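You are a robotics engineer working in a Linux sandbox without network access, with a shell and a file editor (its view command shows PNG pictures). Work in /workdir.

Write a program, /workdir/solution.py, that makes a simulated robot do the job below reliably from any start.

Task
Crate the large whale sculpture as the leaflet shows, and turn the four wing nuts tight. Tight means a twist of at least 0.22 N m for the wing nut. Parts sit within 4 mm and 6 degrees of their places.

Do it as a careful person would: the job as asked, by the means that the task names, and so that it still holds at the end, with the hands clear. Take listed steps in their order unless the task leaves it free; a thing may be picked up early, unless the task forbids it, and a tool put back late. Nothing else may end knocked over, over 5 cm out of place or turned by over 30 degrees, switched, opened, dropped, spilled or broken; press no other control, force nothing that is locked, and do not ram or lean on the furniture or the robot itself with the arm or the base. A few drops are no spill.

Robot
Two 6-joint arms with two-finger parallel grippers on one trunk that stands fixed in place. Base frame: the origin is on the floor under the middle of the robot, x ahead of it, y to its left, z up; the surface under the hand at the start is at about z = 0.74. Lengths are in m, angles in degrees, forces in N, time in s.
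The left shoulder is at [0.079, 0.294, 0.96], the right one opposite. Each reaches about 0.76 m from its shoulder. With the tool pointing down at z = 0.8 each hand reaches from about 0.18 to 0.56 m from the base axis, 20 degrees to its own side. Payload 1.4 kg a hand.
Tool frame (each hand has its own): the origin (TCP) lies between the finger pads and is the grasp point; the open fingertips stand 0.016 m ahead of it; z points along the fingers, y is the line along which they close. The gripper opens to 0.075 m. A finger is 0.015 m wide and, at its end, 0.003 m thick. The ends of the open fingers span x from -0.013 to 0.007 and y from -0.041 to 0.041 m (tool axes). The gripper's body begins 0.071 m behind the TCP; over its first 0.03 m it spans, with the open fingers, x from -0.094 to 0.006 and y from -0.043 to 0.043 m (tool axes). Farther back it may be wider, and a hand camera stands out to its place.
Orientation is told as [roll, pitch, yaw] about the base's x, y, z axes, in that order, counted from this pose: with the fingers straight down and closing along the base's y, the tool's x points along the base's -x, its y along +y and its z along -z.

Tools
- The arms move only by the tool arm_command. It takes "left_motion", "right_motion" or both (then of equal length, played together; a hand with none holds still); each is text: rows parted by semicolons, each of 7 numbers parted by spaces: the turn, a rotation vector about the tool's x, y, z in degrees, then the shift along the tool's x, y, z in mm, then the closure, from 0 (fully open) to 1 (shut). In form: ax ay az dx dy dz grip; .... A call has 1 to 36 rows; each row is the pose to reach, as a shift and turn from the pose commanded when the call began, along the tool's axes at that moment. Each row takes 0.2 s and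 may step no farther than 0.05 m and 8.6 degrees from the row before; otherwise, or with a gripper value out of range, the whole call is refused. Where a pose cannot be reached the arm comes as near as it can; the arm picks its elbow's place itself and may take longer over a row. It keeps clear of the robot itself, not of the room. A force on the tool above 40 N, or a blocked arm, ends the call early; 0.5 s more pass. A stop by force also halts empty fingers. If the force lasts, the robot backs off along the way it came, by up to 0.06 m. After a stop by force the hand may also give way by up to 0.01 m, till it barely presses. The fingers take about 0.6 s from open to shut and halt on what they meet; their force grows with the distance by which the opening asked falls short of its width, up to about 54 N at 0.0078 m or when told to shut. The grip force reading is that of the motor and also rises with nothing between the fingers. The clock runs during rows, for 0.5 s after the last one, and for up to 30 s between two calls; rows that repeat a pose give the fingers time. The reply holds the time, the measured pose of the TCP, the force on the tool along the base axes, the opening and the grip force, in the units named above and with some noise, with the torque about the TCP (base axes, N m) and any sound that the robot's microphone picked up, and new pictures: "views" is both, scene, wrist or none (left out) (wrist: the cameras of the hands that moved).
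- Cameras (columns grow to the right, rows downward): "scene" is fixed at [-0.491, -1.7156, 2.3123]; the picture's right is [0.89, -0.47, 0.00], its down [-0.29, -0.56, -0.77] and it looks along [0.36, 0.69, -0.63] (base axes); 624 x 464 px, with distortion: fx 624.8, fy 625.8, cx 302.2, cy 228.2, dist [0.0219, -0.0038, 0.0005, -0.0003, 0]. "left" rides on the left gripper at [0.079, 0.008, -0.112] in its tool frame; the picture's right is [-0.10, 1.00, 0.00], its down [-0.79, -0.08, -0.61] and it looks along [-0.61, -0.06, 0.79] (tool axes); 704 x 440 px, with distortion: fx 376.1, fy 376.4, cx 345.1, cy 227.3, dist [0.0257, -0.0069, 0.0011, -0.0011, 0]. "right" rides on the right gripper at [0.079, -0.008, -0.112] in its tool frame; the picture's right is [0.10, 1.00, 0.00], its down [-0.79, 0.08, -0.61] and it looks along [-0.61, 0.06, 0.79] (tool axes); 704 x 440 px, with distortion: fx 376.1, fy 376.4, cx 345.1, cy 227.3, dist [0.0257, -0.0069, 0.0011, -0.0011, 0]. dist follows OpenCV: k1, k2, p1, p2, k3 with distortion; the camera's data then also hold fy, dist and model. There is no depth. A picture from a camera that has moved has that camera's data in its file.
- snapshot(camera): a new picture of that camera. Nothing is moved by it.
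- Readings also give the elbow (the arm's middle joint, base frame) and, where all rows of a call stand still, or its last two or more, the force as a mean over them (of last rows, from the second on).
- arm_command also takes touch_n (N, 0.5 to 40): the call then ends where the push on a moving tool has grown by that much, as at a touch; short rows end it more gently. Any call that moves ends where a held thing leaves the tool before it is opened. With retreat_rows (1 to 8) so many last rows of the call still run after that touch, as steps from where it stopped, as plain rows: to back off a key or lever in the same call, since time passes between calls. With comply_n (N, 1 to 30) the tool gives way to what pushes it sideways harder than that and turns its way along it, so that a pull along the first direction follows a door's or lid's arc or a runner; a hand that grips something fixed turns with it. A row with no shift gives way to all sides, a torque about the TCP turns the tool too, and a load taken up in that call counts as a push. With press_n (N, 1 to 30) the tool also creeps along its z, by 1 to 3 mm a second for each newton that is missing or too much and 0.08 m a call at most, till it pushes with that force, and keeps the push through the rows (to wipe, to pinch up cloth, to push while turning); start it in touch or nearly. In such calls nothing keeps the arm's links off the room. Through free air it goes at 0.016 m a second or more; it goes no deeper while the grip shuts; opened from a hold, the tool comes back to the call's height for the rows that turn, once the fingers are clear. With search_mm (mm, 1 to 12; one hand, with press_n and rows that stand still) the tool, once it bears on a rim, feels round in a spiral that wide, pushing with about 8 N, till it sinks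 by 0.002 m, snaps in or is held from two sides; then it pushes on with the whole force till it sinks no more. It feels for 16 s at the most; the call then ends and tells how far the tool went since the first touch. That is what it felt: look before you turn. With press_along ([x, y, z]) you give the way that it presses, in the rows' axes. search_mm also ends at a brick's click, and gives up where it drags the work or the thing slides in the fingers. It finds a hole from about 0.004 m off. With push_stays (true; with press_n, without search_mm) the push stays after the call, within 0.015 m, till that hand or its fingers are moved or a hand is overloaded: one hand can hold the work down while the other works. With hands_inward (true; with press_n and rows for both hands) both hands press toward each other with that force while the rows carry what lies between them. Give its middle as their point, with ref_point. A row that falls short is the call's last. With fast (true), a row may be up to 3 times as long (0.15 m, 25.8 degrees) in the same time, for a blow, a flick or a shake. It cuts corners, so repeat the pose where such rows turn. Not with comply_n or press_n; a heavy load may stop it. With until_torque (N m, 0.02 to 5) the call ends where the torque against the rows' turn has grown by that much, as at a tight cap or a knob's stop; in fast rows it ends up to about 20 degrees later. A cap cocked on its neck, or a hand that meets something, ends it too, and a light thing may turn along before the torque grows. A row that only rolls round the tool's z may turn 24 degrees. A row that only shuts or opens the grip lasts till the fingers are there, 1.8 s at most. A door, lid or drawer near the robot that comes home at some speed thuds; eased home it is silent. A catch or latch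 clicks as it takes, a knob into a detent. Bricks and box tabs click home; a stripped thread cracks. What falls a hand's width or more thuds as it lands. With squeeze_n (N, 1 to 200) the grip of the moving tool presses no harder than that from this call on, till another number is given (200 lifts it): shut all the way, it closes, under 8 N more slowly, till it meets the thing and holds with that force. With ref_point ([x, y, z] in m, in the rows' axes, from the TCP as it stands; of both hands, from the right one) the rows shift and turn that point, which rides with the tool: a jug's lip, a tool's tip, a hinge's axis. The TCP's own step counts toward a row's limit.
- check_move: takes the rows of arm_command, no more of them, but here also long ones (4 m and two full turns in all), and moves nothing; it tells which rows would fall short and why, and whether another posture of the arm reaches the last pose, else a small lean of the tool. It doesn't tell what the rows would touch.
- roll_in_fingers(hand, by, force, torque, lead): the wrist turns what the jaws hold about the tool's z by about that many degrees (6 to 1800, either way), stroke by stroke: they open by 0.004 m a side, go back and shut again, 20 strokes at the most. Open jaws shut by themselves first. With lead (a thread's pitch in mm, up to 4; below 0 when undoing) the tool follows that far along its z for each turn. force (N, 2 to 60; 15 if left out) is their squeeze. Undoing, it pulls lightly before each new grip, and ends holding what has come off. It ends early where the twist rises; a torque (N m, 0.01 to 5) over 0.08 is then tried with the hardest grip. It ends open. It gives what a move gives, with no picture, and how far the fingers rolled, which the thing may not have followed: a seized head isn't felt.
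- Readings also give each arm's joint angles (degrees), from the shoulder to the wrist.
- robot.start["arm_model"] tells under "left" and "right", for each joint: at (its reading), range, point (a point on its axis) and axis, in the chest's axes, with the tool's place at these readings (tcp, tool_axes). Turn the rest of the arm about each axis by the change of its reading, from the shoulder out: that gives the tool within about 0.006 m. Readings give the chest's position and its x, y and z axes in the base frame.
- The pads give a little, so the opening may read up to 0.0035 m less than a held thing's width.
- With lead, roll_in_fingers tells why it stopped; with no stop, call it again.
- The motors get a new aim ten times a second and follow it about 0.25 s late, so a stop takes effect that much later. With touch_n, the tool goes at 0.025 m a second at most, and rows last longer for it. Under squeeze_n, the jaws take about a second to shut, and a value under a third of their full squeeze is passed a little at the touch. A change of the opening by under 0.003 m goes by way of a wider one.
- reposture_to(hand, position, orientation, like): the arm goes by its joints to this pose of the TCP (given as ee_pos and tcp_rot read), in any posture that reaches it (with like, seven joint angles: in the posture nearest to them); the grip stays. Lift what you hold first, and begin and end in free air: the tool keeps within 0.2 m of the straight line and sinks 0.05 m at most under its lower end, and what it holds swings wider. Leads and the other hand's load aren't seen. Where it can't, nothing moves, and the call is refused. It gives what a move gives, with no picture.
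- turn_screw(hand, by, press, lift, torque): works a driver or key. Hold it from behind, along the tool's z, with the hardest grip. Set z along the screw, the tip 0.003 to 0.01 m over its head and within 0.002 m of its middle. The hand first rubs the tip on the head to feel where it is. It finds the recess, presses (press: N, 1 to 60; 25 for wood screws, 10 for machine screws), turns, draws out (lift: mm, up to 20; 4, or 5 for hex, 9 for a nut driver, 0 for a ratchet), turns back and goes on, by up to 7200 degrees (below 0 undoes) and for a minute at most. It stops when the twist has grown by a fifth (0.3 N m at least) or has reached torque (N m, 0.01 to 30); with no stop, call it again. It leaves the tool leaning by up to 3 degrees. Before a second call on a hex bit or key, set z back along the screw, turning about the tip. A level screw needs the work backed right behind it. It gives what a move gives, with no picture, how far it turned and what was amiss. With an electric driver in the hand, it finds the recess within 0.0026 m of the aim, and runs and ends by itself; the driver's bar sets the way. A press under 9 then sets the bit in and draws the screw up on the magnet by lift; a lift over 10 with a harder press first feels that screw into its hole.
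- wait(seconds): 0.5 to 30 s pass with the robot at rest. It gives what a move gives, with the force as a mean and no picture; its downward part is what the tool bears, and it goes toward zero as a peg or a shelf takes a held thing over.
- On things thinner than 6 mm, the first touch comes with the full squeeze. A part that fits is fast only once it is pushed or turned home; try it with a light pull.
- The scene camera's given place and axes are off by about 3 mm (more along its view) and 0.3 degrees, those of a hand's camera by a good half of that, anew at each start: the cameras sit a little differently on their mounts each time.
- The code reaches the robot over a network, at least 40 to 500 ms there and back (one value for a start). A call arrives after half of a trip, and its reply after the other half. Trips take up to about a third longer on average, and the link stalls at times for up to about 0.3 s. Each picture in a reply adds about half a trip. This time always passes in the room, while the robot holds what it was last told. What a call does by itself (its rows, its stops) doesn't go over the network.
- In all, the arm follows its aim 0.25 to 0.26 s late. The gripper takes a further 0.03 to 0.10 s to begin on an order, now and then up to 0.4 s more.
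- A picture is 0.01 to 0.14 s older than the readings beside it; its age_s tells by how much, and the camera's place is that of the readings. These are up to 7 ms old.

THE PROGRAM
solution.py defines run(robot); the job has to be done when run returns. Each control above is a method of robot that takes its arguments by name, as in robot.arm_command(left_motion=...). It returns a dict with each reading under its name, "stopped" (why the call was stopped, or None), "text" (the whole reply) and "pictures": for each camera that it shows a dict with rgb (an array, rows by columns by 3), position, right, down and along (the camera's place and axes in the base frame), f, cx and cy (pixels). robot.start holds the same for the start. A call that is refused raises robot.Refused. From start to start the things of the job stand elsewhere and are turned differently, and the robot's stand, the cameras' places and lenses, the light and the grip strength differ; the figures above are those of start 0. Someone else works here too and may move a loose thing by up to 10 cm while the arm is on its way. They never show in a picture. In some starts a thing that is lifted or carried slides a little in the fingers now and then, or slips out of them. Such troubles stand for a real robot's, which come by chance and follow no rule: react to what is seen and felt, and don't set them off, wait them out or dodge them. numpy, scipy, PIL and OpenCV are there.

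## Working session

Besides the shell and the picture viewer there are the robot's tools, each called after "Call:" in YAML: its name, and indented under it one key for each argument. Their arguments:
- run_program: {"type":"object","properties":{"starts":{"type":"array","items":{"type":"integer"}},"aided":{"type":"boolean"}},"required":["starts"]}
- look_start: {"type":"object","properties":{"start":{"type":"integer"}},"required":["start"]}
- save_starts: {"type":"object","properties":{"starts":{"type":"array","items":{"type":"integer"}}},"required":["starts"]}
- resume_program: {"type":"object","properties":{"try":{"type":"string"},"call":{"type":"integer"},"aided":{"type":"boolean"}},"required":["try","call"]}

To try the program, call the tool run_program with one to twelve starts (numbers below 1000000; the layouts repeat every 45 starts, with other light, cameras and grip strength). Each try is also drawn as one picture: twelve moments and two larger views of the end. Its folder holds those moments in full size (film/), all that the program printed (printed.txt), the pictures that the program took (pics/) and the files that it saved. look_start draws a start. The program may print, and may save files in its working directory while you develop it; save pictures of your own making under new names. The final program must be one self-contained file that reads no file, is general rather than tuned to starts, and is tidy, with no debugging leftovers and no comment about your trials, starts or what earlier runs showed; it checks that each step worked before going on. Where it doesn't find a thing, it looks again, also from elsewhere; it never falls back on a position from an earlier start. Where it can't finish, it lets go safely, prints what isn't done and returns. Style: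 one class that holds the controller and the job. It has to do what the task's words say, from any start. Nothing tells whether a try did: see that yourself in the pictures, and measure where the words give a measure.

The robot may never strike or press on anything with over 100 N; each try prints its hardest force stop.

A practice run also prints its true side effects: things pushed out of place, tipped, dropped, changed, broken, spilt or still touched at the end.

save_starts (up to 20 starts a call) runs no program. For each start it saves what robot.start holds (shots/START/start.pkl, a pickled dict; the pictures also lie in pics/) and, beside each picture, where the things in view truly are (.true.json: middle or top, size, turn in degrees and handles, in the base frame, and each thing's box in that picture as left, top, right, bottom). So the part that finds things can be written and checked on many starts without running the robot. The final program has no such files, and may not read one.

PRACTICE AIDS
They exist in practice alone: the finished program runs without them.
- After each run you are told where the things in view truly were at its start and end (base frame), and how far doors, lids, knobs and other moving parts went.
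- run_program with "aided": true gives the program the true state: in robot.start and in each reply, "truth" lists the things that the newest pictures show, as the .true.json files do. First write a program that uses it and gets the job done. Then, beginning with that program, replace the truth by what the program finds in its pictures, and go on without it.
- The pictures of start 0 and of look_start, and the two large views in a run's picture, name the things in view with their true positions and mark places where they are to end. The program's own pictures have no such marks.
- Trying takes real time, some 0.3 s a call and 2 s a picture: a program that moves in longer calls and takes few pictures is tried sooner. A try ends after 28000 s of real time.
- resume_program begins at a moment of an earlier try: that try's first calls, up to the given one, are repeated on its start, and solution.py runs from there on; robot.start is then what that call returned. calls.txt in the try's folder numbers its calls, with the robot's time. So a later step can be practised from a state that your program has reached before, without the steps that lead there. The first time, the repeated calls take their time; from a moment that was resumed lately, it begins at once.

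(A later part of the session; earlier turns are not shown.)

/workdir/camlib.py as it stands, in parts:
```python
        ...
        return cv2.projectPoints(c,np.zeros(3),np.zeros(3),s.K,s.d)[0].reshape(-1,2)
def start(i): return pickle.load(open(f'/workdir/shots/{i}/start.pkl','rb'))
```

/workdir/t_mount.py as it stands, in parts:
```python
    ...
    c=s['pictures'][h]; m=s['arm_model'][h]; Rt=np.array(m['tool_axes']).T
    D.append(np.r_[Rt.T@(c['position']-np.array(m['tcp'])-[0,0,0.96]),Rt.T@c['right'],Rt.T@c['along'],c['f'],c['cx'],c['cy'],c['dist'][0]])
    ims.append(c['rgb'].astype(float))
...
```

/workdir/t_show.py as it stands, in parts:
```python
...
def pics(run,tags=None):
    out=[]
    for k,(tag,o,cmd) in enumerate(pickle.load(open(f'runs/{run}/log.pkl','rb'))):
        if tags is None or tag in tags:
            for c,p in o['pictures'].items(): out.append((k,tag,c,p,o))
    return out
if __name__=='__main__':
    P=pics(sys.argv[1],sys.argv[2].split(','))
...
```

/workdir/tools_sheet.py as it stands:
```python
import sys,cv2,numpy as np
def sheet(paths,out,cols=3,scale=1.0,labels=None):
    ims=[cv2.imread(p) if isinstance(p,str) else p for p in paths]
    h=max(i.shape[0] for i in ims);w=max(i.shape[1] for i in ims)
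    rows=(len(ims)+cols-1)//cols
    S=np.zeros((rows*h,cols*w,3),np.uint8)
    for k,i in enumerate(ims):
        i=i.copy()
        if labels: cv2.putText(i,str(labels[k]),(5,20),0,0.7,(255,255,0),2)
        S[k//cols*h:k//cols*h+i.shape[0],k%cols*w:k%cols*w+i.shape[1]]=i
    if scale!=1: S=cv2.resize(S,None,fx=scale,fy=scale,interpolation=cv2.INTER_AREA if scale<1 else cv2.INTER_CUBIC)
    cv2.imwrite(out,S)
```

View /workdir/tmp/a.png

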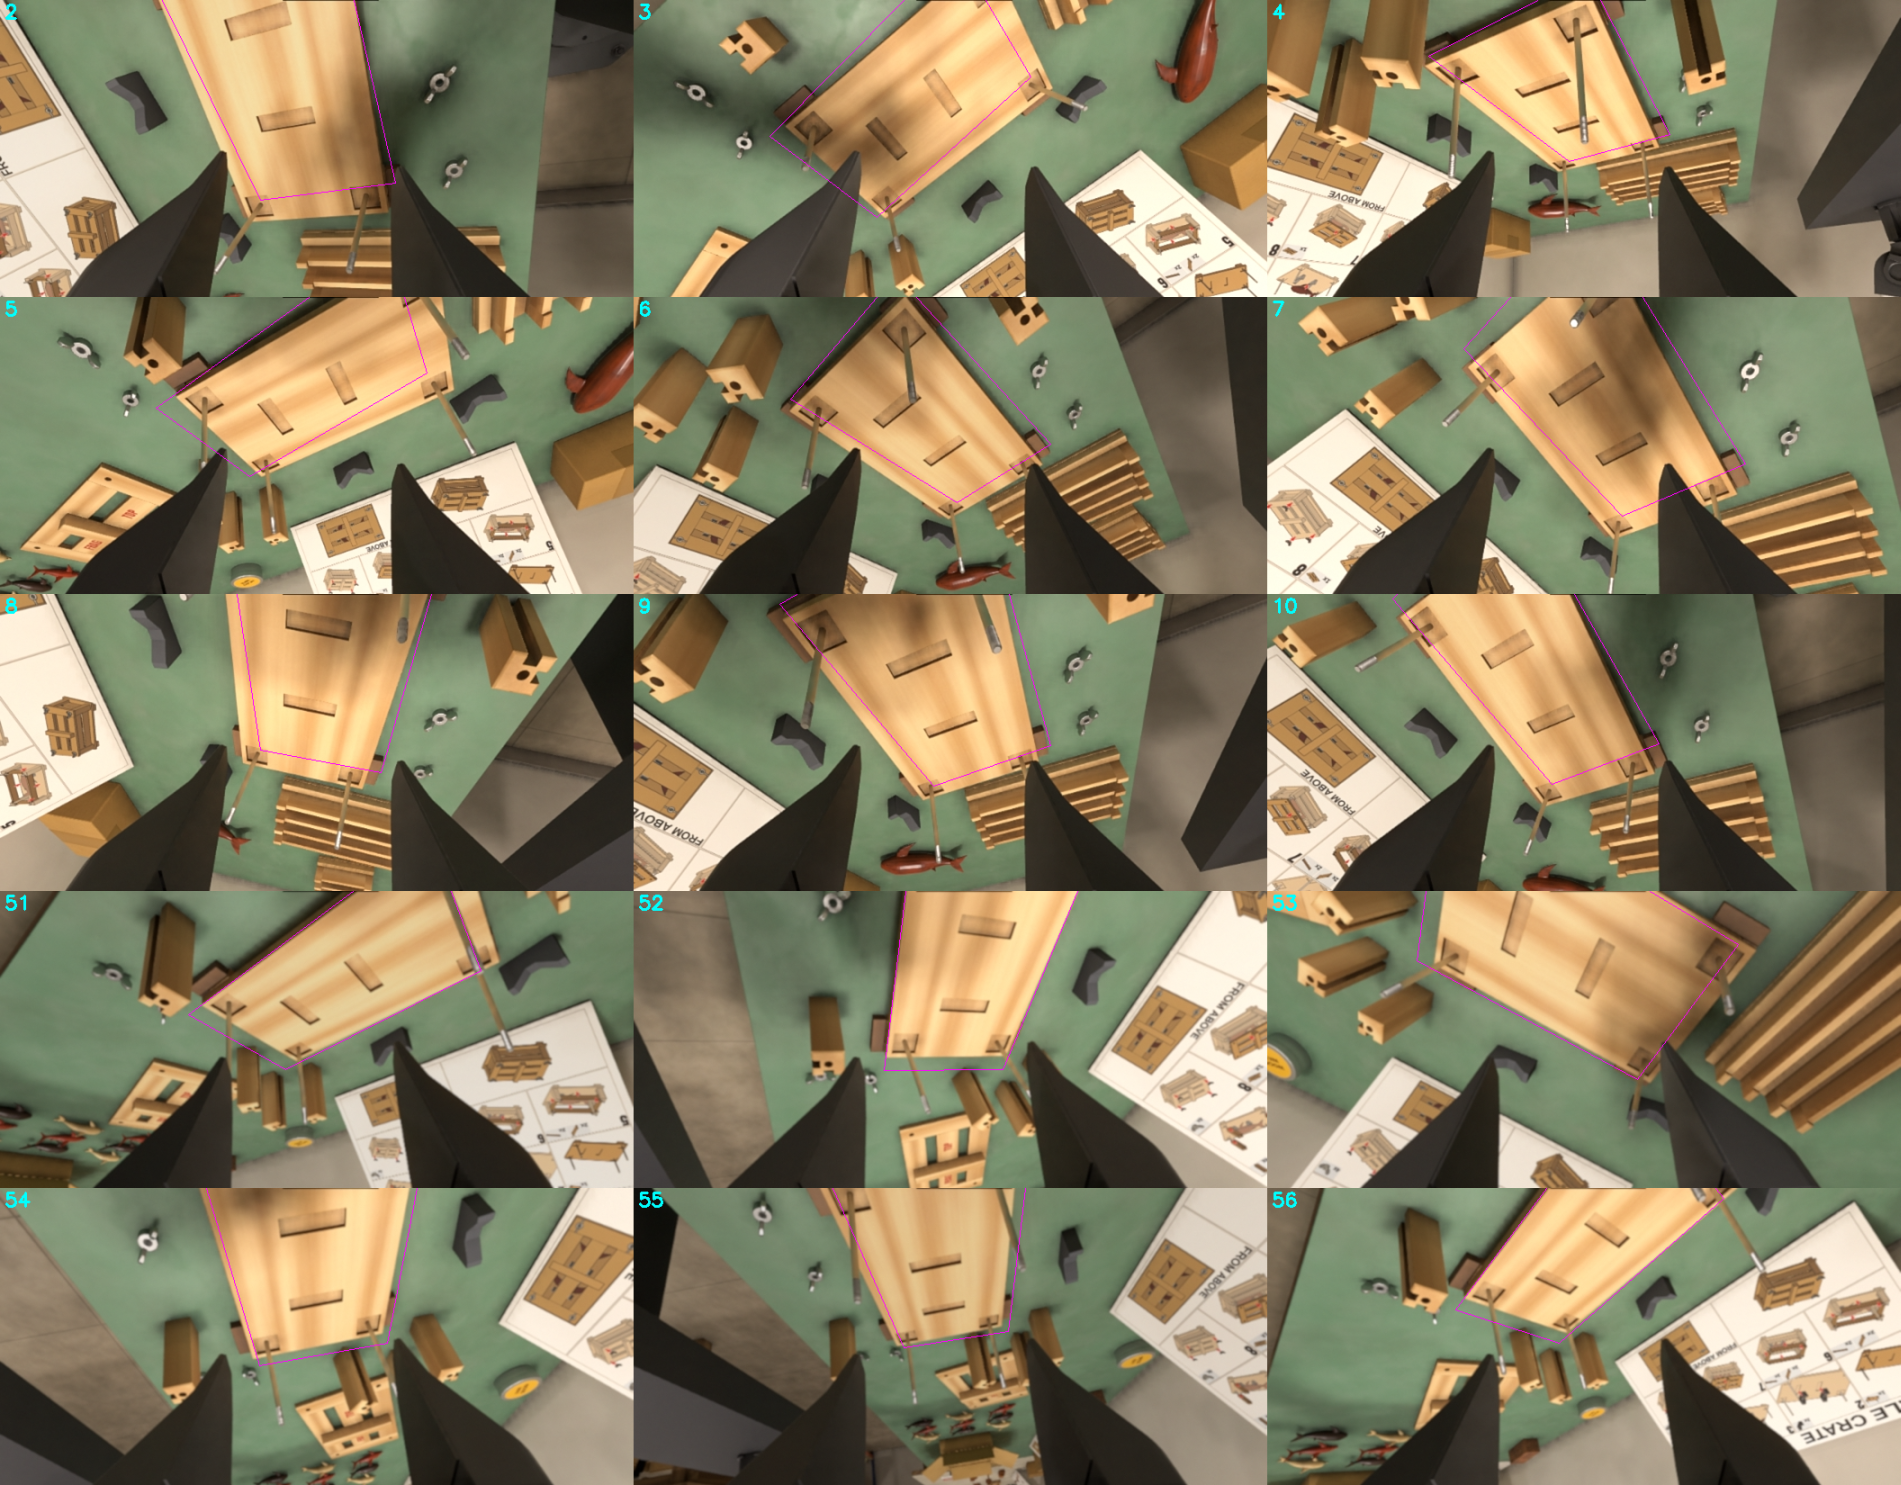

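```bash
cd /workdir; mkdir -p src; cat > src/a_head.py <<'E'
import cv2
import numpy as np
from scipy.spatial.transform import Rotation

MM = 0.001
DEG = np.pi / 180
EX, EY, EZ = np.eye(3)
E
cat > src/b_geom.py <<'E'


# ---------------------------------------------------------------- rigid poses (4 x 4 matrices)

def unit(v):
    v = np.asarray(v, float)
    return v / np.maximum(np.linalg.norm(v, axis=-1, keepdims=True), 1e-12)


def wrap(angle, period=2 * np.pi):
    return (angle + period / 2) % period - period / 2


def turn(vector):
    return cv2.Rodrigues(np.asarray(vector, float))[0]


def rotvec(R):
    return Rotation.from_matrix(R).as_rotvec()


def pose(p=(0, 0, 0), R=None):
    T = np.eye(4)
    T[:3, 3] = p
    if R is not None:
        T[:3, :3] = R
    return T


def flat(x, y, z, yaw=0.0):
    return pose((x, y, z), turn(EZ * yaw))


def inv(T):
    return pose(-T[:3, :3].T @ T[:3, 3], T[:3, :3].T)


def apply(T, points):
    return np.asarray(points, float) @ T[:3, :3].T + T[:3, 3]


def shifted(T, d):
    return pose(T[:3, 3] + d, T[:3, :3])


def nudge(T, d):
    """T moved by d = (shift, rotation vector) in its own axes."""
    return T @ pose(d[:3], turn(d[3:]))


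def offset(A, B):
    """The d for which nudge(A, d) is B."""
    D = inv(A) @ B
    return np.r_[D[:3, 3], rotvec(D[:3, :3])]


def adjoint(T):
    """Takes a small nudge in the axes of T to the same motion in the axes that T is given in."""
    A = np.zeros((6, 6))
    A[:3, :3] = A[3:, 3:] = T[:3, :3]
    A[:3, 3:] = np.cross(T[:3, 3], T[:3, :3].T).T
    return A


def yaw_of(T):
    return np.arctan2(T[1, 0], T[0, 0])


def spread(shift_mm, turn_deg):
    """Covariance of a nudge from its standard deviations."""
    return np.diag(np.r_[np.ones(3) * shift_mm * MM, np.ones(3) * turn_deg * DEG] ** 2)
E
cat > src/c_shape.py <<'E'


# ---------------------------------------------------------------- shapes: visible edges and convex solids

class Shape:
    """A part as the cameras see it. Its methods take millimetres."""

    def __init__(self, pitch=2.5):
        self.pitch = pitch
        self.edges = np.zeros((0, 13))      # point, tangent, the normals of the two faces, outline only
        self.rods = []                      # ends and radius; their outline depends on the view
        self.solids = []                    # planes (outward normal, distance), middle, radius

    def edge(self, a, b, n1, n2, outline=False):
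        a, b = np.asarray(a, float), np.asarray(b, float)
        n = max(1, int(round(np.linalg.norm(b - a) / self.pitch)))
        points = (a + np.outer((np.arange(n) + 0.5) / n, b - a)) * MM
        rest = np.tile(np.r_[unit(b - a), unit(n1), unit(n2), outline], (n, 1))
        self.edges = np.vstack([self.edges, np.c_[points, rest]])

    def rim(self, outline, z, up=1, hollow=False):
        """The edges round a level face; the outline runs anticlockwise."""
        for a, b in zip(outline, np.roll(outline, -1, 0)):
            side = np.array([b[1] - a[1], a[0] - b[0], 0])
            self.edge((*a, z), (*b, z), EZ * up, EZ * up if hollow else side)

    def prism(self, outline, z0, z1, bevel=0.0):
        outline = np.asarray(outline, float)
        self.rim(outline, z0 + bevel, -1)
        self.rim(outline, z1 - bevel, 1)
        along = np.roll(outline, -1, 0) - outline
        sides = np.c_[along[:, 1], -along[:, 0], np.zeros(len(along))]
        for k, p in enumerate(outline):
            if np.cross(sides[k - 1], sides[k])[2] > 0:
                self.edge((*p, z0 + 1), (*p, z1 - 1), sides[k - 1], sides[k])

    def rod(self, a, b, radius):
        self.rods.append((np.asarray(a, float) * MM, np.asarray(b, float) * MM, radius * MM))

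    def solid(self, corners):
        corners = np.asarray(corners, float) * MM
        planes = np.unique(ConvexHull(corners).equations.round(7), axis=0) * [1, 1, 1, -1]
        middle = (corners.min(0) + corners.max(0)) / 2
        self.solids.append((planes, middle, np.linalg.norm(corners - middle, axis=1).max()))

    def block(self, outline, z0, z1):
        self.solid([(*p, z) for p in outline for z in (z0, z1)])

    def seen_from(self, eye):
        """Points and tangents of the edges that face an eye given in the shape's frame."""
        E = self.edges
        ray = unit(eye - E[:, :3])
        a, b = (ray * E[:, 6:9]).sum(1), (ray * E[:, 9:12]).sum(1)
        keep = (np.maximum(a, b) > 0.08) & ((E[:, 12] == 0) | (np.minimum(a, b) < 0))
        points, tangents = [E[keep, :3]], [E[keep, 3:6]]
        for a, b, radius in self.rods:
            n = max(2, int(np.linalg.norm(b - a) / MM / self.pitch))
            line = a + np.outer((np.arange(n) + 0.5) / n, b - a)
            side = unit(np.cross(b - a, eye - a)) * radius
            points += [line + side, line - side]
            tangents += [np.tile(unit(b - a), (2 * n, 1))]
        return np.vstack(points), np.vstack(tangents)

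    def hides(self, eye, points, slack=0.4 * MM):
        """Which points lie behind this shape; all in the shape's frame."""
        hidden = np.zeros(len(points), bool)
        rays = points - eye
        length = np.linalg.norm(rays, axis=1)
        rays = rays / length[:, None]
        for planes, middle, radius in self.solids:
            depth = rays @ (middle - eye)
            near = np.flatnonzero(~hidden & (np.sum((middle - eye) ** 2) - depth ** 2 < radius ** 2))
            if len(near):
                slope = rays[near] @ planes[:, :3].T
                slope[np.abs(slope) < 1e-9] = 1e-9
                t = (planes[:, 3] - slack - planes[:, :3] @ eye) / slope
                enter = np.maximum(np.where(slope < 0, t, -np.inf).max(1), 0)
                leave = np.minimum(np.where(slope > 0, t, np.inf).min(1), length[near])
                hidden[near] = enter < leave
        return hidden


def rectangle(w, h, x=0.0, y=0.0):
    return np.array([(-w, -h), (w, -h), (w, h), (-w, h)]) / 2 + (x, y)


def circle(radius, x=0.0, y=0.0, n=12):
    a = np.arange(n) * 2 * np.pi / n
    return np.c_[np.cos(a), np.sin(a)] * radius / np.cos(np.pi / n) + (x, y)
E
cat > src/d_view.py <<'E'


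# ---------------------------------------------------------------- pictures and the fitting of shapes to them

class View:
    """One picture with its lens and the best known pose of its camera."""

    def __init__(self, picture):
        self.rgb = np.ascontiguousarray(picture["rgb"])
        self.f = np.array([picture["f"], picture.get("fy", picture["f"])])
        self.c = np.array([picture["cx"], picture["cy"]])
        self.dist = np.array(picture.get("dist", np.zeros(5)), float)
        u, _, v = np.linalg.svd(np.c_[picture["right"], picture["down"], picture["along"]])
        self.given = pose(picture["position"], u @ v)
        self.T = self.given
        self.smooth = cv2.GaussianBlur(self.rgb.astype(np.float32), (0, 0), 0.7)
        self.free = np.zeros(self.rgb.shape[:2], np.uint8)      # 1 where the robot's own hand is not in the way
        self.free[3:-3, 3:-3] = 1
        self.slopes = {}

    def pixels(self, points):
        """Pixels of points given in the camera's frame."""
        z = np.maximum(points[..., 2], 1e-3)
        x, y = np.clip(points[..., 0] / z, -2, 2), np.clip(points[..., 1] / z, -2, 2)
        k1, k2, p1, p2, k3 = self.dist
        r2 = x * x + y * y
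        k = 1 + r2 * (k1 + r2 * (k2 + r2 * k3))
        return np.stack([x * k + 2 * p1 * x * y + p2 * (r2 + 2 * x * x),
                         y * k + p1 * (r2 + 2 * y * y) + 2 * p2 * x * y], -1) * self.f + self.c

    def project(self, points):
        return self.pixels(apply(inv(self.T), points))

    def rays(self, pixels):
        K = np.array([[self.f[0], 0, self.c[0]], [0, self.f[1], self.c[1]], [0, 0, 1]])
        xy = cv2.undistortPoints(np.asarray(pixels, float).reshape(-1, 1, 2), K, self.dist).reshape(-1, 2)
        return unit(np.c_[xy, np.ones(len(xy))] @ self.T[:3, :3].T)

    def on_level(self, pixels, z):
        rays = self.rays(pixels)
        return self.T[:3, 3] + rays * ((z - self.T[2, 3]) / np.minimum(rays[:, 2], -1e-3))[:, None]

    @staticmethod
    def lookup(image, pixels, method=cv2.INTER_LINEAR):
        shape = pixels.shape[:-1]
        flat_map = pixels.reshape(-1, 2).astype(np.float32)
        padded = np.vstack([flat_map, np.zeros((-len(flat_map) % 512 or 512, 2), np.float32)]).reshape(-1, 512, 2)
        values = cv2.remap(image, padded, None, method)
        return values.reshape(-1, *image.shape[2:])[:len(flat_map)].reshape(*shape, *image.shape[2:])

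    def shows(self, pixels):
        return self.lookup(self.free, pixels, cv2.INTER_NEAREST) > 0

    def edges(self, parts, T, others=()):
        """The visible edge points and tangents of parts [(shape, pose in T)], in the frame T."""
        points, tangents = [], []
        for shape, P in parts:
            p, t = shape.seen_from(apply(inv(T @ P), self.T[:3, 3]))
            points.append(apply(P, p))
            tangents.append(t @ P[:3, :3].T)
        points, tangents = np.vstack(points), np.vstack(tangents)
        keep = self.shows(self.project(apply(T, points)))
        points, tangents = points[keep], tangents[keep]
        for shape, P in [(s, T @ P) for s, P in parts] + list(others):
            keep = ~shape.hides(apply(inv(P), self.T[:3, 3]), apply(inv(P) @ T, points))
            points, tangents = points[keep], tangents[keep]
        return points, tangents

    def trace(self, points, tangents, T):
        """Pixels and unit normals in the picture of edge points in the frame T, and how long 1 mm of edge looks."""
        C = inv(self.T) @ T
        uv = self.pixels(apply(C, points))
        along = self.pixels(apply(C, points + tangents * MM)) - uv
        return uv, unit(along[:, ::-1] * (1, -1)), np.linalg.norm(along, axis=1)

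    def slope_map(self, blur):
        """Edge strength from 0 to 1 for eight directions, each widened by blur pixels."""
        if blur not in self.slopes:
            image = np.sqrt(self.smooth + 4)
            gx, gy = (cv2.Sobel(image, -1, *d, scale=1 / 8) for d in ((1, 0), (0, 1)))
            xx, xy, yy = (gx * gx).sum(2), (gx * gy).sum(2), (gy * gy).sum(2)
            size = np.sqrt((xx - yy) ** 2 + 4 * xy ** 2) + 1e-9
            strength = np.sqrt(size) / (np.sqrt(size) + 0.25) * self.free
            kernel = cv2.getStructuringElement(cv2.MORPH_ELLIPSE, (2 * blur + 1, 2 * blur + 1))
            maps = []
            for a in np.arange(8) * np.pi / 4:
                match = np.maximum(((xx - yy) * np.cos(a) + 2 * xy * np.sin(a)) / size, 0) ** 4 * strength
                match = cv2.dilate(match.astype(np.float32), kernel)
                maps.append(cv2.GaussianBlur(match, (0, 0), 0.4 + 0.6 * blur))
            self.slopes[blur] = np.stack(maps)
        return self.slopes[blur]

    def scores(self, points, tangents, T, tries, blur):
        """How well the picture bears out the edges at each of the poses in tries; they are visible as at T."""
        normals = self.trace(points, tangents, T)[1]
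        direction = np.round(np.arctan2(normals[:, 1], normals[:, 0]) * 8 / np.pi).astype(int) % 8
        C = inv(self.T) @ tries
        uv = self.pixels(np.einsum("kij,nj->kni", C[:, :3, :3], points) + C[:, None, :3, 3]).round().astype(int)
        h, w = self.free.shape
        return self.slope_map(blur)[direction, np.clip(uv[..., 1], 0, h - 1), np.clip(uv[..., 0], 0, w - 1)].mean(1)

    def feel(self, uv, normals, reach):
        """For each pixel, the offset along its normal of the most fitting edge, and that edge's weight."""
        steps = np.arange(-reach - 1.5, reach + 1.6, 0.5)
        line = uv[:, None] + normals[:, None] * steps[:, None]
        side = normals[:, None, ::-1] * (1, -1)
        profile = sum(self.lookup(self.smooth, line + k * side) for k in (-1.2, 0, 1.2)) / 3
        slope = np.linalg.norm(profile[:, 2:] - profile[:, :-2], axis=2)
        level = np.sqrt(profile[:, 1:-1].mean(2) + 10) / 10
        strength = slope[:, 1:-1] / level[:, 1:-1]
        peak = (slope[:, 1:-1] >= slope[:, :-2]) & (slope[:, 1:-1] > slope[:, 2:]) & self.shows(line[:, 2:-2])
        weight = peak * strength ** 2 / (strength ** 2 + 36)
        best = (weight * np.exp(-(steps[2:-2] / reach) ** 2)).argmax(1)
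        k = np.arange(len(uv))
        a, b, c = slope[k, best], slope[k, best + 1], slope[k, best + 2]
        return steps[best + 2] + 0.25 * (a - c) / np.minimum(a - 2 * b + c, -1e-6) * peak[k, best], weight[k, best]

    def fit(self, parts, T, cov, others=(), reaches=(6, 4, 2.5, 2), start=None):
        """Fits the frame T of the parts to the picture; cov is how far it may be off."""
        prior, now = np.linalg.inv(cov), T if start is None else start
        info, share, count = np.zeros((6, 6)), 0.0, 0
        for reach in reaches:
            points, tangents = self.edges(parts, now, others)
            if len(points) < 6:
                return Fit(T, np.zeros((6, 6)), 0.0, 0)
            uv, normals, length = self.trace(points, tangents, now)
            gap, weight = self.feel(uv, normals, reach)
            found = uv + normals * gap[:, None]
            size = np.minimum(length / 1.5, 1)
            for _ in range(4):
                C = inv(self.T) @ now
                X = apply(C, points)
                miss = ((found - self.pixels(X)) * normals).sum(1)
                g = np.c_[normals * self.f, -(normals * self.f * X[:, :2]).sum(1) / X[:, 2]] / X[:, 2:] @ C[:3, :3]
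                J = np.c_[g, np.cross(points, g)]
                w = size * weight / (1 + (miss / (0.25 * reach)) ** 2) ** 2 / 1.2 ** 2
                info = J.T @ (J * w[:, None])
                now = nudge(now, np.linalg.solve(info + prior, J.T @ (w * miss) - prior @ offset(T, now)))
            good = (np.abs(miss) < 1.2) * np.minimum(weight * 2, 1)
            share, count = (good * size).sum() / size.sum(), (good * size).sum()
        return Fit(now, info, share, count)


Fit = namedtuple("Fit", "T info share count")
E
cat > src/a_head.py <<'E'
from collections import namedtuple

import cv2
import numpy as np
from scipy.spatial import ConvexHull
from scipy.spatial.transform import Rotation

MM = 0.001
DEG = np.pi / 180
EX, EY, EZ = np.eye(3)
E
cat > dev.py <<'E'
import glob,pickle,sys,time,json
for _f in sorted(glob.glob('/workdir/src/*.py')): exec(compile(open(_f).read(),_f,'exec'))
from tools_sheet import sheet
np.set_printoptions(precision=4,suppress=True,linewidth=170)
def start(i): return pickle.load(open(f'/workdir/shots/{i}/start.pkl','rb'))
def pics(run,tags=None):
    out=[]
    for k,(tag,o,cmd) in enumerate(pickle.load(open(f'/workdir/runs/{run}/log.pkl','rb'))):
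        if tags is None or tag in tags:
            for c,p in o['pictures'].items(): out.append((k,tag,c,p,o))
    return out
def draw(v,items,s=1,crop=None,flip=False):
    """items: (parts,T,others,colour)"""
    im=cv2.resize(v.rgb[...,::-1],None,fx=s,fy=s,interpolation=cv2.INTER_CUBIC)
    for parts,T,others,col in items:
        p,t=v.edges(parts,T,others)
        if len(p)==0: continue
        for u in (v.project(apply(T,p))+0.5)*s-0.5:
            cv2.circle(im,(int(round(u[0]*8)),int(round(u[1]*8))),6 if s<2 else 9,col,-1,cv2.LINE_AA,3)
    if crop is not None: im=im[int(crop[1]*s):int(crop[3]*s),int(crop[0]*s):int(crop[2]*s)]
    return np.ascontiguousarray(im[::-1,::-1] if flip else im)
def rough_mask(v,h):
    P=np.array([(243,160),(232,162),(15,365),(15,440),(650,440),(630,360),(455,178),(440,178),(432,230),(432,345),(235,345),(252,220)])
    if h=='left': P=P*[-1,1]+[686,0]
    m=np.zeros_like(v.free); cv2.fillPoly(m,[P.astype(np.int32)],1); 
    P2=np.array([(232,162),(190,205),(75,290),(15,365),(235,345)]);P3=np.array([(455,178),(490,220),(590,295),(630,360),(432,345)])
    for Q in(P2,P3): cv2.fillPoly(m,[(Q*[-1,1]+[686,0] if h=='left' else Q).astype(np.int32)],1)
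    v.free&=1-cv2.dilate(m,np.ones((13,13),np.uint8))
E
cat > t_base0.py <<'E'
from dev import *
def plate(w=166,l=276):
    s=Shape(4); s.rim(rectangle(w,l),0); s.block(rectangle(w,l),-10,0); 
    for x in(-63,63):
        for y in(-118,118): s.rim(rectangle(30,30,x,y),0,hollow=True); s.rod((x,y,0),(x,y,115),3)
    return s
S=[(plate(),np.eye(4))]
B=flat(0.463,-0.015,0.762)
P=pics('007_start7',['base']);ims=[];res={}
for k,tag,h,p,o in P:
    v=View(p); rough_mask(v,h)
    T=B
    for blur,rng,st in((5,6,0.8),(3,1.6,0.4)):
        pts,tan=v.edges(S,T)
        g=np.arange(-rng,rng+.01,st)*DEG
        tries=np.array([v.T@pose(R=turn([a,b,c]))@inv(v.T)@T for a in g for b in g for c in g[::2]])
        sc=v.scores(pts[::2],tan[::2],T,tries,blur); T=tries[sc.argmax()]
    f=v.fit(S,T,spread(8,3),reaches=(10,8,6,4,3,2))
    print(k,h,round(sc.max(),2),round(f.share,2),round(f.count),offset(B,f.T)*[1e3,1e3,1e3,57.3,57.3,57.3])
    ims.append(draw(v,[(S,f.T,(),(255,0,255))])[:330]);res[k]=inv(v.T)@f.T
sheet(ims[:9]+ims[18:24],'tmp/a.png',3,0.9)
pickle.dump(res,open('tmp/base0.pkl','wb'))
E
time python3 t_base0.py
```

```text
2 right 0.66 0.91 172 [-0.5681 14.8292 12.4105  2.9022 -2.8307 -3.7699]
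3 right 0.73 0.91 204 [ 9.2628 10.5023 12.0204  1.3683 -1.9904 -4.124 ]
4 right 0.77 0.88 269 [ 8.3256 -2.1152 11.0353  0.4697 -0.69   -3.4287]
5 right 0.69 0.73 192 [ 6.9369 16.9194 14.4619  4.8761 -3.6198 -2.5175]
6 right 0.73 0.89 221 [11.5583  3.2605 11.9179  0.6659 -1.8566 -3.9945]
7 right 0.72 0.93 217 [ 9.6457 14.3128 12.6198  1.7095 -3.3867 -3.9286]
8 right 0.72 0.93 180 [ 7.454  10.2832 14.4629  1.5462 -1.5821 -4.0213]
9 right 0.66 0.68 164 [ 8.4109  6.3837 10.0542  0.4846 -0.5156 -3.8411]
10 right 0.72 0.93 226 [ 4.7547 16.1058 14.6291  2.4448 -3.2646 -4.1424]
11 right 0.69 0.8 209 [ 8.0089 10.9293 15.4096  2.0468 -2.4749 -4.0988]
12 right 0.68 0.88 253 [ 6.1847 15.0478 15.1783  2.4389 -3.0361 -3.9659]
13 right 0.71 0.95 254 [ 6.6302 15.3021 17.3494  2.7619 -2.8769 -3.9485]
14 right 0.75 0.92 225 [11.8627  8.0885 16.0584  1.4971 -2.3233 -4.0117]
15 right 0.7 0.94 177 [ 4.7072 19.9883 12.9422  3.0053 -3.7815 -3.8549]
16 right 0.71 0.93 217 [10.8366 13.3435 16.2489  2.3206 -3.3965 -4.1538]
17 right 0.72 0.85 269 [10.6603  5.77   12.9784  1.2387 -2.2814 -4.2583]
18 right 0.72 0.8 156 [ 8.4791  4.3635  9.7455  1.5516 -0.7973 -3.7208]
19 right 0.7 0.9 237 [ 7.2226 14.0583 18.3287  2.6816 -3.0295 -3.9736]
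51 left 0.74 0.86 238 [-0.7284 12.1978 -3.4406  1.9058  0.9058  0.3593]
52 left 0.76 0.94 152 [-3.3234 14.9464  0.564   1.8349  1.3026  0.1199]
53 left 0.68 0.83 203 [-5.8476  9.2119 -0.5306  1.6353  2.1925  0.4873]
54 left 0.7 0.95 157 [-8.6858  6.5914 -1.7258  1.6515  1.8883 -0.1938]
55 left 0.74 0.87 209 [-12.8072   2.0419  -1.6114   1.2249   2.4188  -0.1838]
56 left 0.74 0.9 196 [-0.2565 11.9711 -4.547   1.6736  0.444   0.078 ]
57 left 0.75 0.87 213 [-8.4312  5.2118 -1.1794  0.908   2.2458  0.0464]
58 left 0.73 0.82 215 [-9.0593  6.4032 -1.109   1.3946  2.2296 -0.0241]
59 left 0.72 0.84 235 [-7.6031  4.9291  0.8958  1.5647  2.1032 -0.0142]
60 left 0.76 0.8 220 [-7.2978  3.9816 -5.3474  1.1661  2.0468 -0.1001]
61 left 0.76 0.87 162 [-6.4753 10.201  -4.4714  1.7989  1.8746  0.1283]
62 left 0.7 0.94 141 [-5.5457 11.2959 -1.4479  2.2575  1.5656  0.1315]
63 left 0.74 0.83 259 [-3.8616 10.046  -1.9911  1.6907  1.108  -0.03  ]
64 left 0.72 0.85 250 [ 0.0919 12.0291 -2.8938  1.353   0.4099 -0.1662]
real	0m6.810s
user	0m6.550s
sys	0m0.404s
```

View /workdir/tmp/a.png

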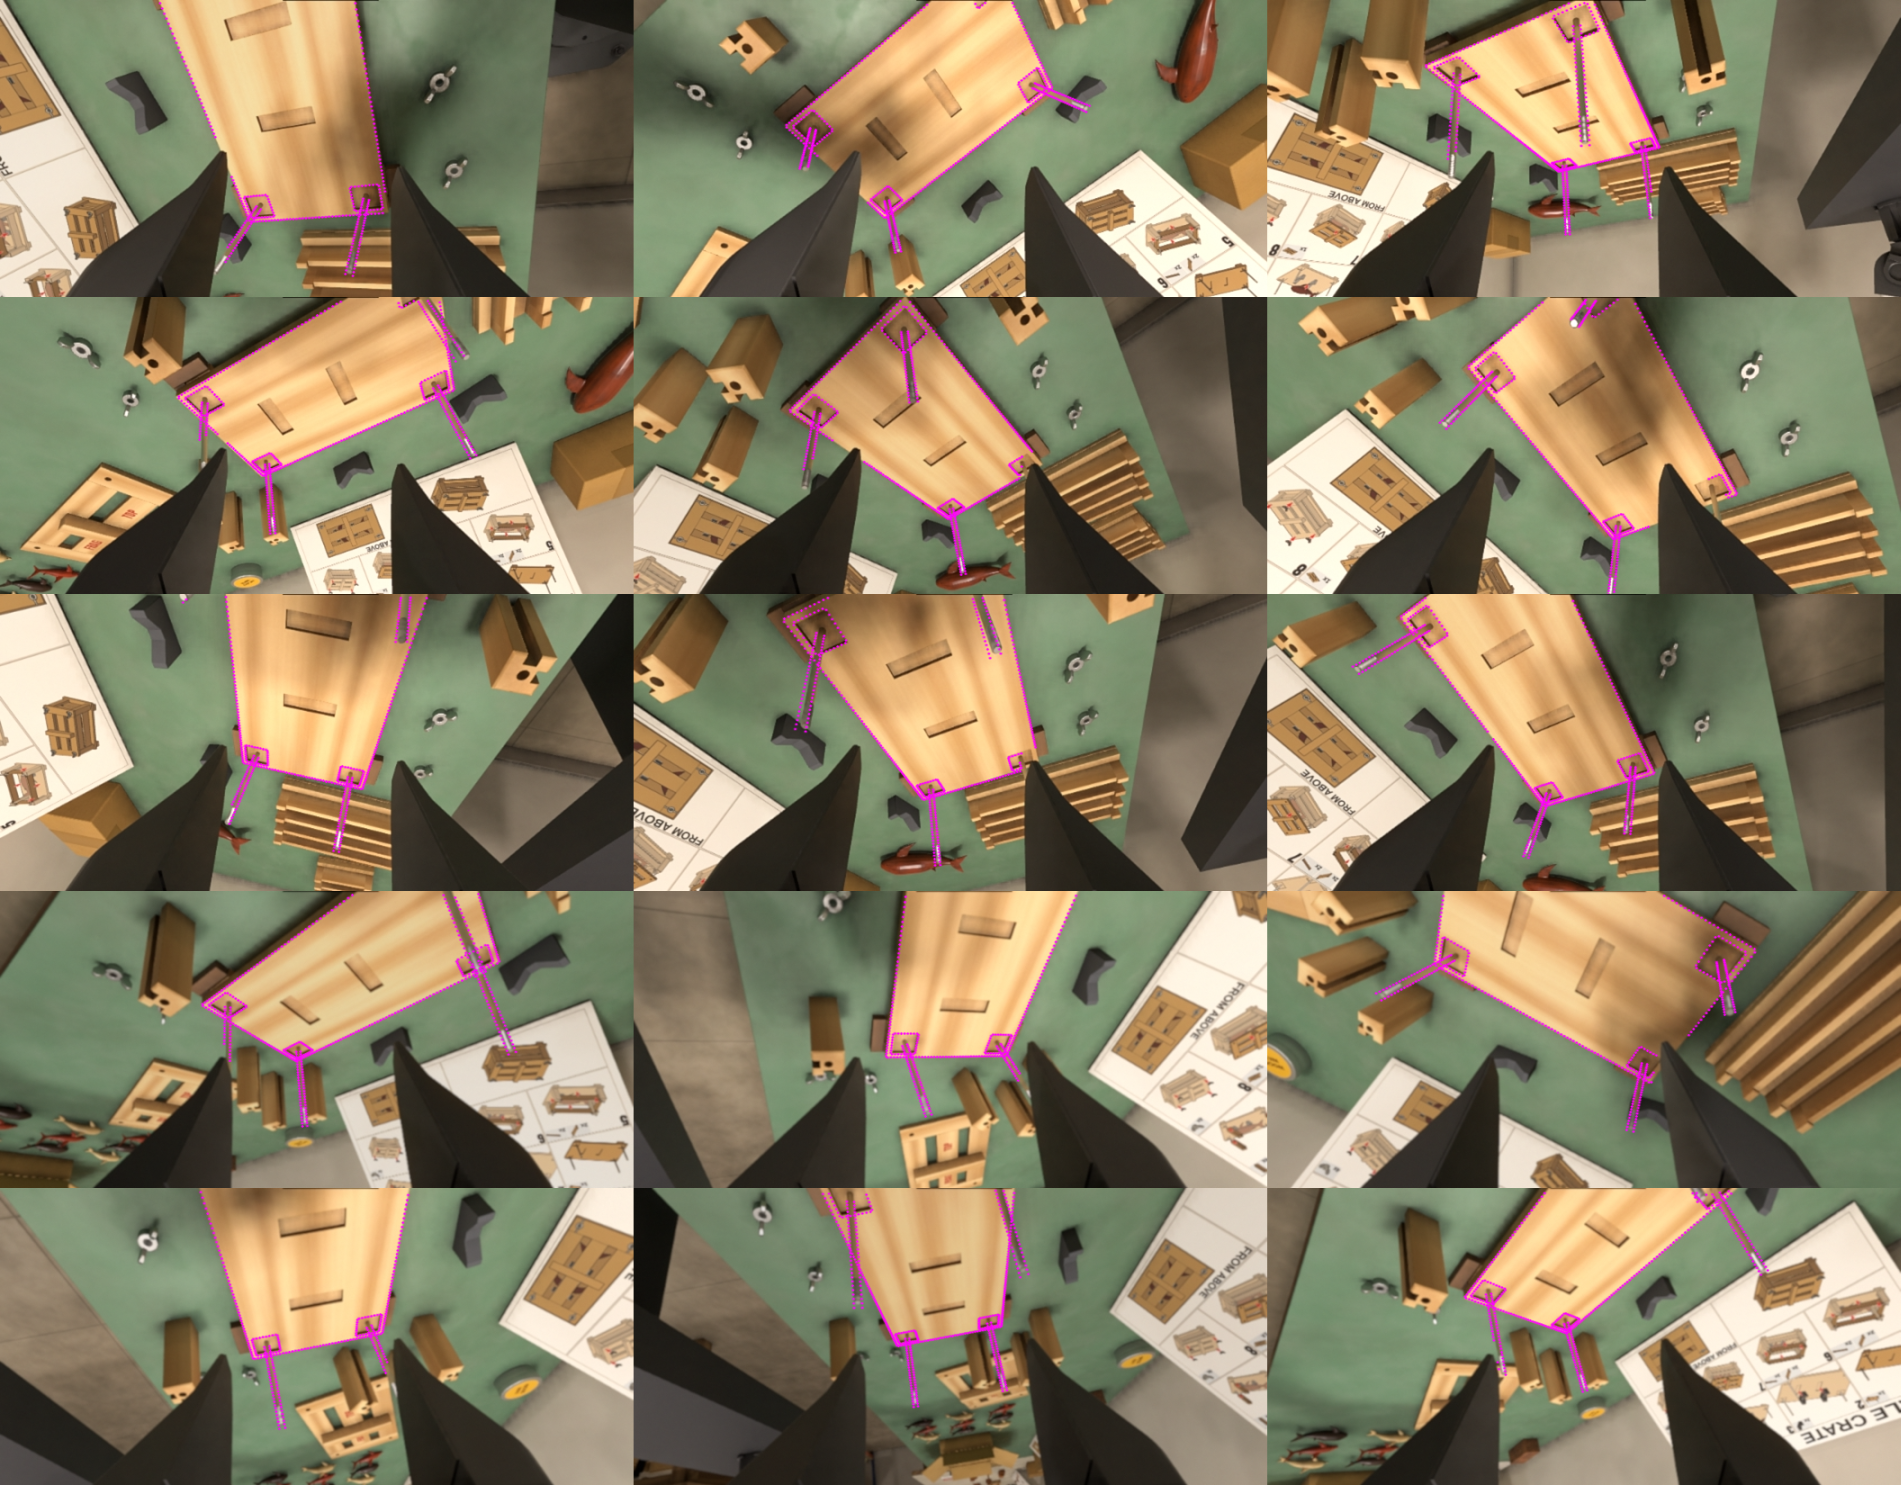

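```bash
cd /workdir; cat >> dev.py <<'E'
def ortho(views,origin,du,dv,nu,nv,res):
    """views with .T in a common frame; origin, axes in mm"""
    U,V=np.meshgrid(np.arange(nu/res)*res,np.arange(nv/res)*res)
    X=(np.array(origin)+U[...,None]*np.array(du)+V[...,None]*np.array(dv))*MM
    L=[]
    for v in views:
        uv=v.project(X).astype(np.float32)
        im=cv2.remap(v.rgb,uv,None,cv2.INTER_CUBIC).astype(np.float32); m=cv2.remap(v.free,uv,None,cv2.INTER_NEAREST)
        im[m==0]=np.nan; L.append(im)
    import warnings; warnings.simplefilter('ignore')
    im=np.nan_to_num(np.nanmedian(L,0))[...,::-1].astype(np.uint8).copy()
    a0=np.dot(origin,du);b0=np.dot(origin,dv)
    for a in np.arange(np.ceil(a0/10)*10,a0+nu,10):
        x=int(round((a-a0)/res)); cv2.line(im,(x,0),(x,8),(255,255,0)); 
        if a%20==0 or res<0.15: cv2.putText(im,'%d'%(a*np.sum(du)),(x-10,20),0,0.35,(255,255,0))
    for b in np.arange(np.ceil(b0/10)*10,b0+nv,10):
        y=int(round((b-b0)/res)); cv2.line(im,(0,y),(8,y),(255,255,0)); cv2.putText(im,'%d'%(b*np.sum(dv)),(10,y+4),0,0.35,(255,255,0))
    return im
E
cat > t_base1.py <<'E'
from dev import *
res=pickle.load(open('tmp/base0.pkl','rb'))
V=[]
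for k,tag,h,p,o in pics('007_start7',['base']):
    v=View(p); rough_mask(v,h); v.T=inv(res[k]); V.append(v)
a=ortho(V,(110,160,0),(0,-1,0),(-1,0,0),320,220,0.25)
b=ortho(V,(-63,160,140),(0,-1,0),(0,0,-1),320,180,0.25)
cv2.imwrite('tmp/a.png',np.vstack([a,b]))
E
time python3 t_base1.py
```

```text
real	0m10.873s
user	0m9.266s
sys	0m2.334s
```

View /workdir/tmp/a.png

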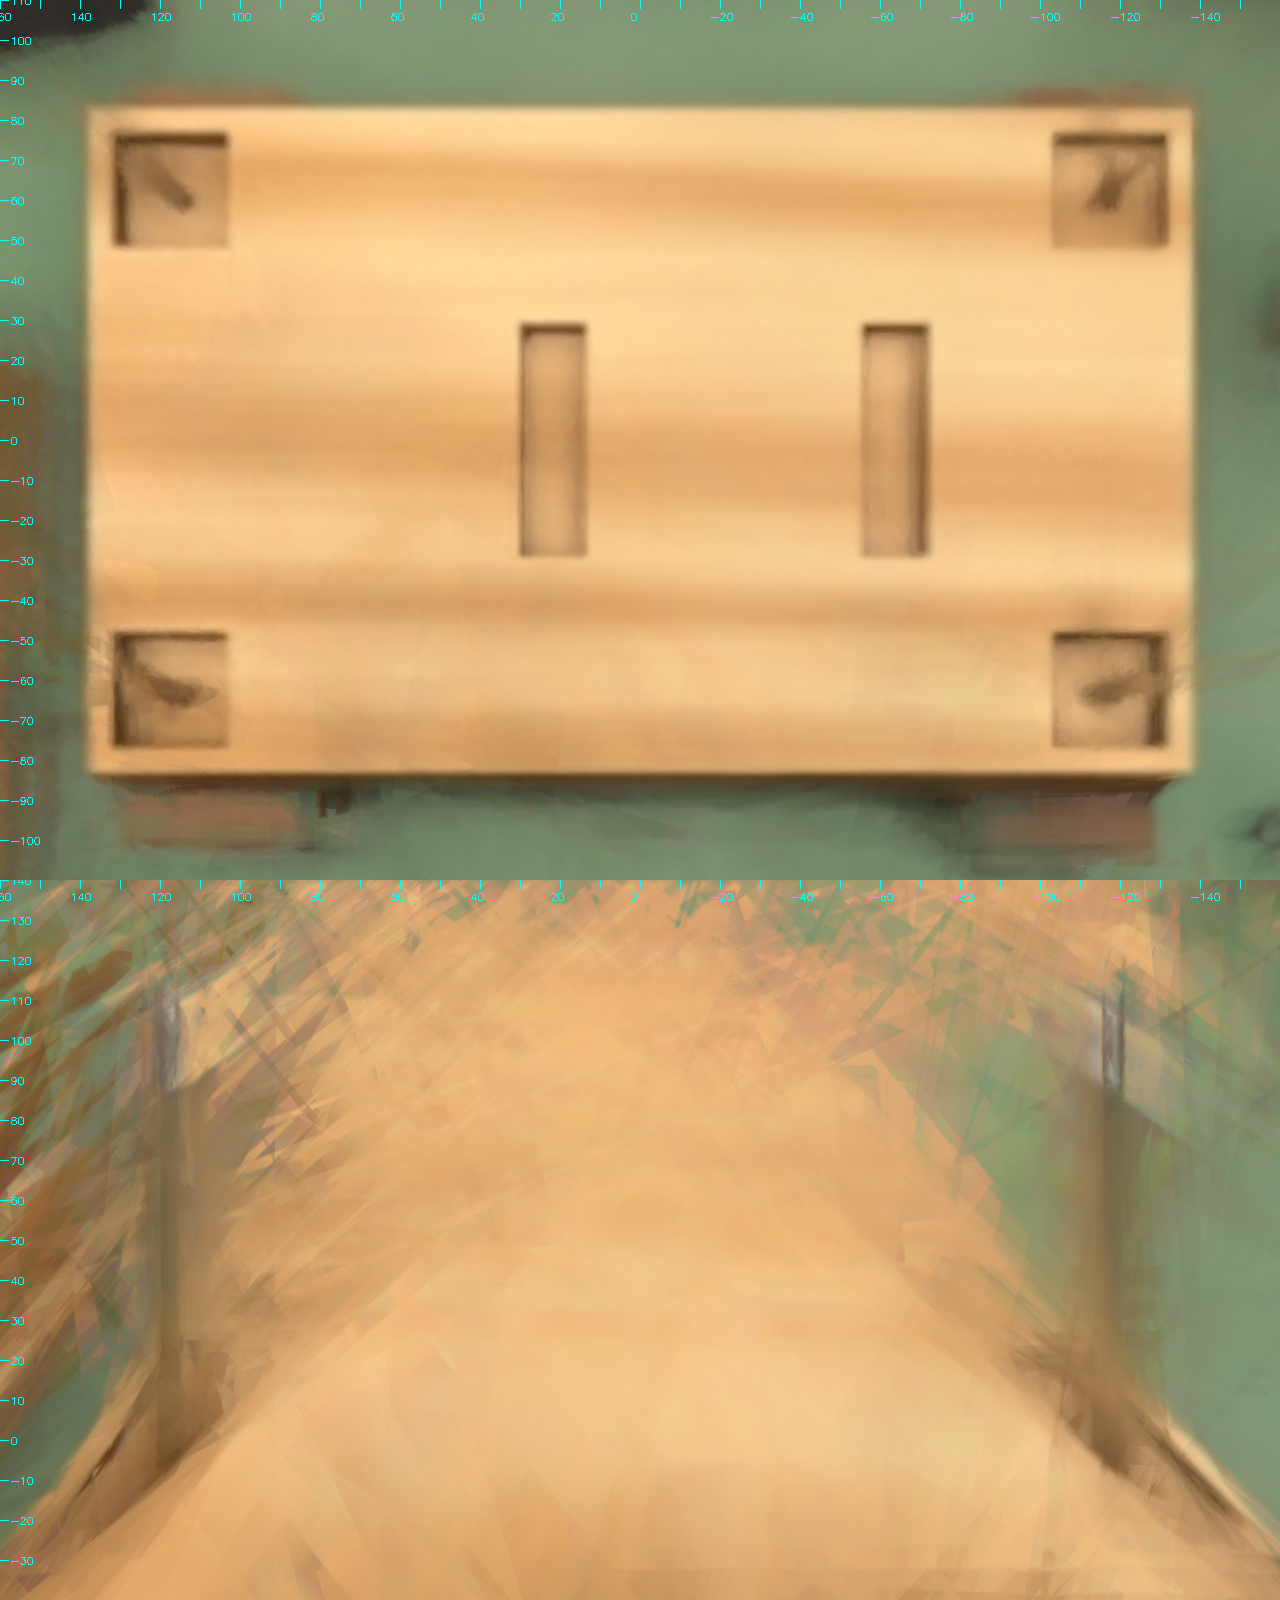

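```bash
cd /workdir; cat > ba.py <<'E'
from dev import *
import scipy.sparse as sp
def bundle(views,build,par,sig,camsig=(5,2),reaches=(4,3,2,2,2),camprior=None,verbose=True):
    """views: View with .T in world; build(par dict)->[(shape,pose)]; sig: dict of prior sd of free params"""
    names=list(sig); n=len(names); p0=dict(par); par=dict(par); T0=[v.T for v in views]; I=np.eye(4)
    for reach in reaches:
        parts=build(par)
        alts=[build({**par,k:par[k]+1e-4}) for k in names]
        H=np.diag([1/sig[k]**2 for k in names]); g=np.array([(p0[k]-par[k])/sig[k]**2 for k in names]); store=[];tot=0;cnt=0
        for v,Ta in zip(views,T0):
            eye=v.T[:3,3]
            def raw(parts):
                L=[s.seen_from(apply(inv(P),eye)) for s,P in parts]
                return np.vstack([apply(P,a[0]) for a,(s,P) in zip(L,parts)]),np.vstack([a[1]@P[:3,:3].T for a,(s,P) in zip(L,parts)])
            X,tan=raw(parts); idx=np.flatnonzero(v.shows(v.project(X))&(apply(inv(v.T),X)[:,2]>0.02))
            for s,P in parts: idx=idx[~s.hides(apply(inv(P),eye),apply(inv(P),X[idx]))]
            pri=np.linalg.inv(spread(*camsig))
            if len(idx)<5: store.append(None); continue
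            D=[]
            for a in alts:
                Y=raw(a)[0]; D.append((Y[idx]-X[idx])/1e-4 if Y.shape==X.shape else np.zeros((len(idx),3)))
            X,tan=X[idx],tan[idx]
            uv,nr,ln=v.trace(X,tan,I); gap,wt=v.feel(uv,nr,reach)
            C=apply(inv(v.T),X); gc=np.c_[nr*v.f,-(nr*v.f*C[:,:2]).sum(1)/C[:,2]]/C[:,2:]
            Jc=-np.c_[gc,np.cross(C,gc)]; gw=gc@v.T[:3,:3].T
            Jp=np.stack([(d*gw).sum(1) for d in D],1) if n else np.zeros((len(idx),0))
            w=np.minimum(ln/1.5,1)*wt/(1+(gap/(0.35*reach))**2)**2
            Hcc=Jc.T@(Jc*w[:,None])+pri; Hcp=Jc.T@(Jp*w[:,None]); gcv=Jc.T@(w*gap)-pri@offset(Ta,v.T)
            Hi=np.linalg.inv(Hcc); H+=Jp.T@(Jp*w[:,None])-Hcp.T@Hi@Hcp; g+=Jp.T@(w*gap)-Hcp.T@Hi@gcv
            store.append((Hi,Hcp,gcv)); tot+=(w*gap**2).sum();cnt+=w.sum(); v.info=Hcc-pri
        d=np.linalg.solve(H,g) if n else np.zeros(0)
        for k,x in zip(names,d): par[k]+=x*1.3
        for v,s in zip(views,store):
            if s: v.T=nudge(v.T,1.3*s[0]@(s[2]-s[1]@d))
        if verbose: print('rms',np.sqrt(tot/cnt),cnt)
    sd=np.sqrt(np.diag(np.linalg.inv(H)))
    if verbose: print({k:(round(float(par[k]),2),round(float(s),2)) for k,s in zip(names,sd)})
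    return par
E
cat > t_base2.py <<'E'
from ba import *
def base(p):
    s=Shape(3); s.prism(rectangle(p['w'],p['l']),-p['t'],0); s.block(rectangle(p['w'],p['l']),-p['t'],-p['sd']-1)
    def pocket(R,d):
        s.rim(R,0,hollow=True)
        for a,b in zip(R,np.roll(R,-1,0)):
            n=unit(np.array([a[1]-b[1],b[0]-a[0],0])); n=unit(n-0.45*EZ); s.edge((*a,-d),(*b,-d),n,n)
    for x in(-p['rx'],p['rx']):
        for y in(-p['ry'],p['ry']):
            pocket(rectangle(p['s'],p['s'],x,y),p['sd']); s.rod((x,y,0),(x,y,85),p['r']); s.rod((x,y,88),(x,y,108),p['r2']); s.block(circle(2.4,x,y,6),0,110)
            s.rim(circle(2.2,x,y,6),p['h'],hollow=True)
    for y in(p['y1'],p['y2']): pocket(rectangle(p['cl'],p['cw'],0,y),p['cd'])
    return [(s,np.eye(4))]
if __name__=='__main__':
  res=pickle.load(open('tmp/base0.pkl','rb'))
  V=[]
  for k,tag,h,p,o in pics('007_start7',['base']):
    v=View(p); rough_mask(v,h); v.T=inv(res[k]); V.append(v); v.k=k
  par=dict(w=166,l=276,t=10,sd=4,rx=62.5,ry=117.5,s=29,r=2.6,r2=2.9,h=112,y1=21.7,y2=-64,cl=59,cw=17,cd=4)
  par=bundle(V,base,par,{k:1 for k in par if k!='l'},camsig=(20,5),reaches=(8,6,5,4,3,3,2,2,2,2,2))
  pickle.dump(({v.k:(v.T,v.info) for v in V},par),open('tmp/base1.pkl','wb'))
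  sheet([draw(v,[(base(par),np.eye(4),(),(255,0,255))],2,(100,0,560,280)) for v in [V[i] for i in (1,4,7,20)]],'tmp/a.png',2)
E
time python3 t_base2.py
```

```text
rms 0.6756411463080589 11528.944668737357
rms 0.4700763337275022 11622.56025941472
rms 0.39869668523621055 11583.932732202169
rms 0.3339148498952939 11368.873063134466
rms 0.2681423160003033 10977.02493001286
rms 0.2571641305574828 11076.731747442842
rms 0.20117920347600654 10307.502222520823
rms 0.19624334379644215 10404.513973520972
rms 0.1938122814551395 10450.009495709763
rms 0.19226350567107056 10479.874413267124
rms 0.19174520934873196 10489.563443389616
{'w': (166.78, 0.07), 't': (10.85, 0.11), 'sd': (4.8, 0.09), 'rx': (62.64, 0.03), 'ry': (117.24, 0.04), 's': (29.05, 0.05), 'r': (2.79, 0.02), 'r2': (2.89, 0.04), 'h': (110.66, 0.12), 'y1': (21.82, 0.05), 'y2': (-63.58, 0.05), 'cl': (58.56, 0.1), 'cw': (17.07, 0.06), 'cd': (4.84, 0.09)}
real	0m4.378s
user	0m4.472s
sys	0m0.108s
```

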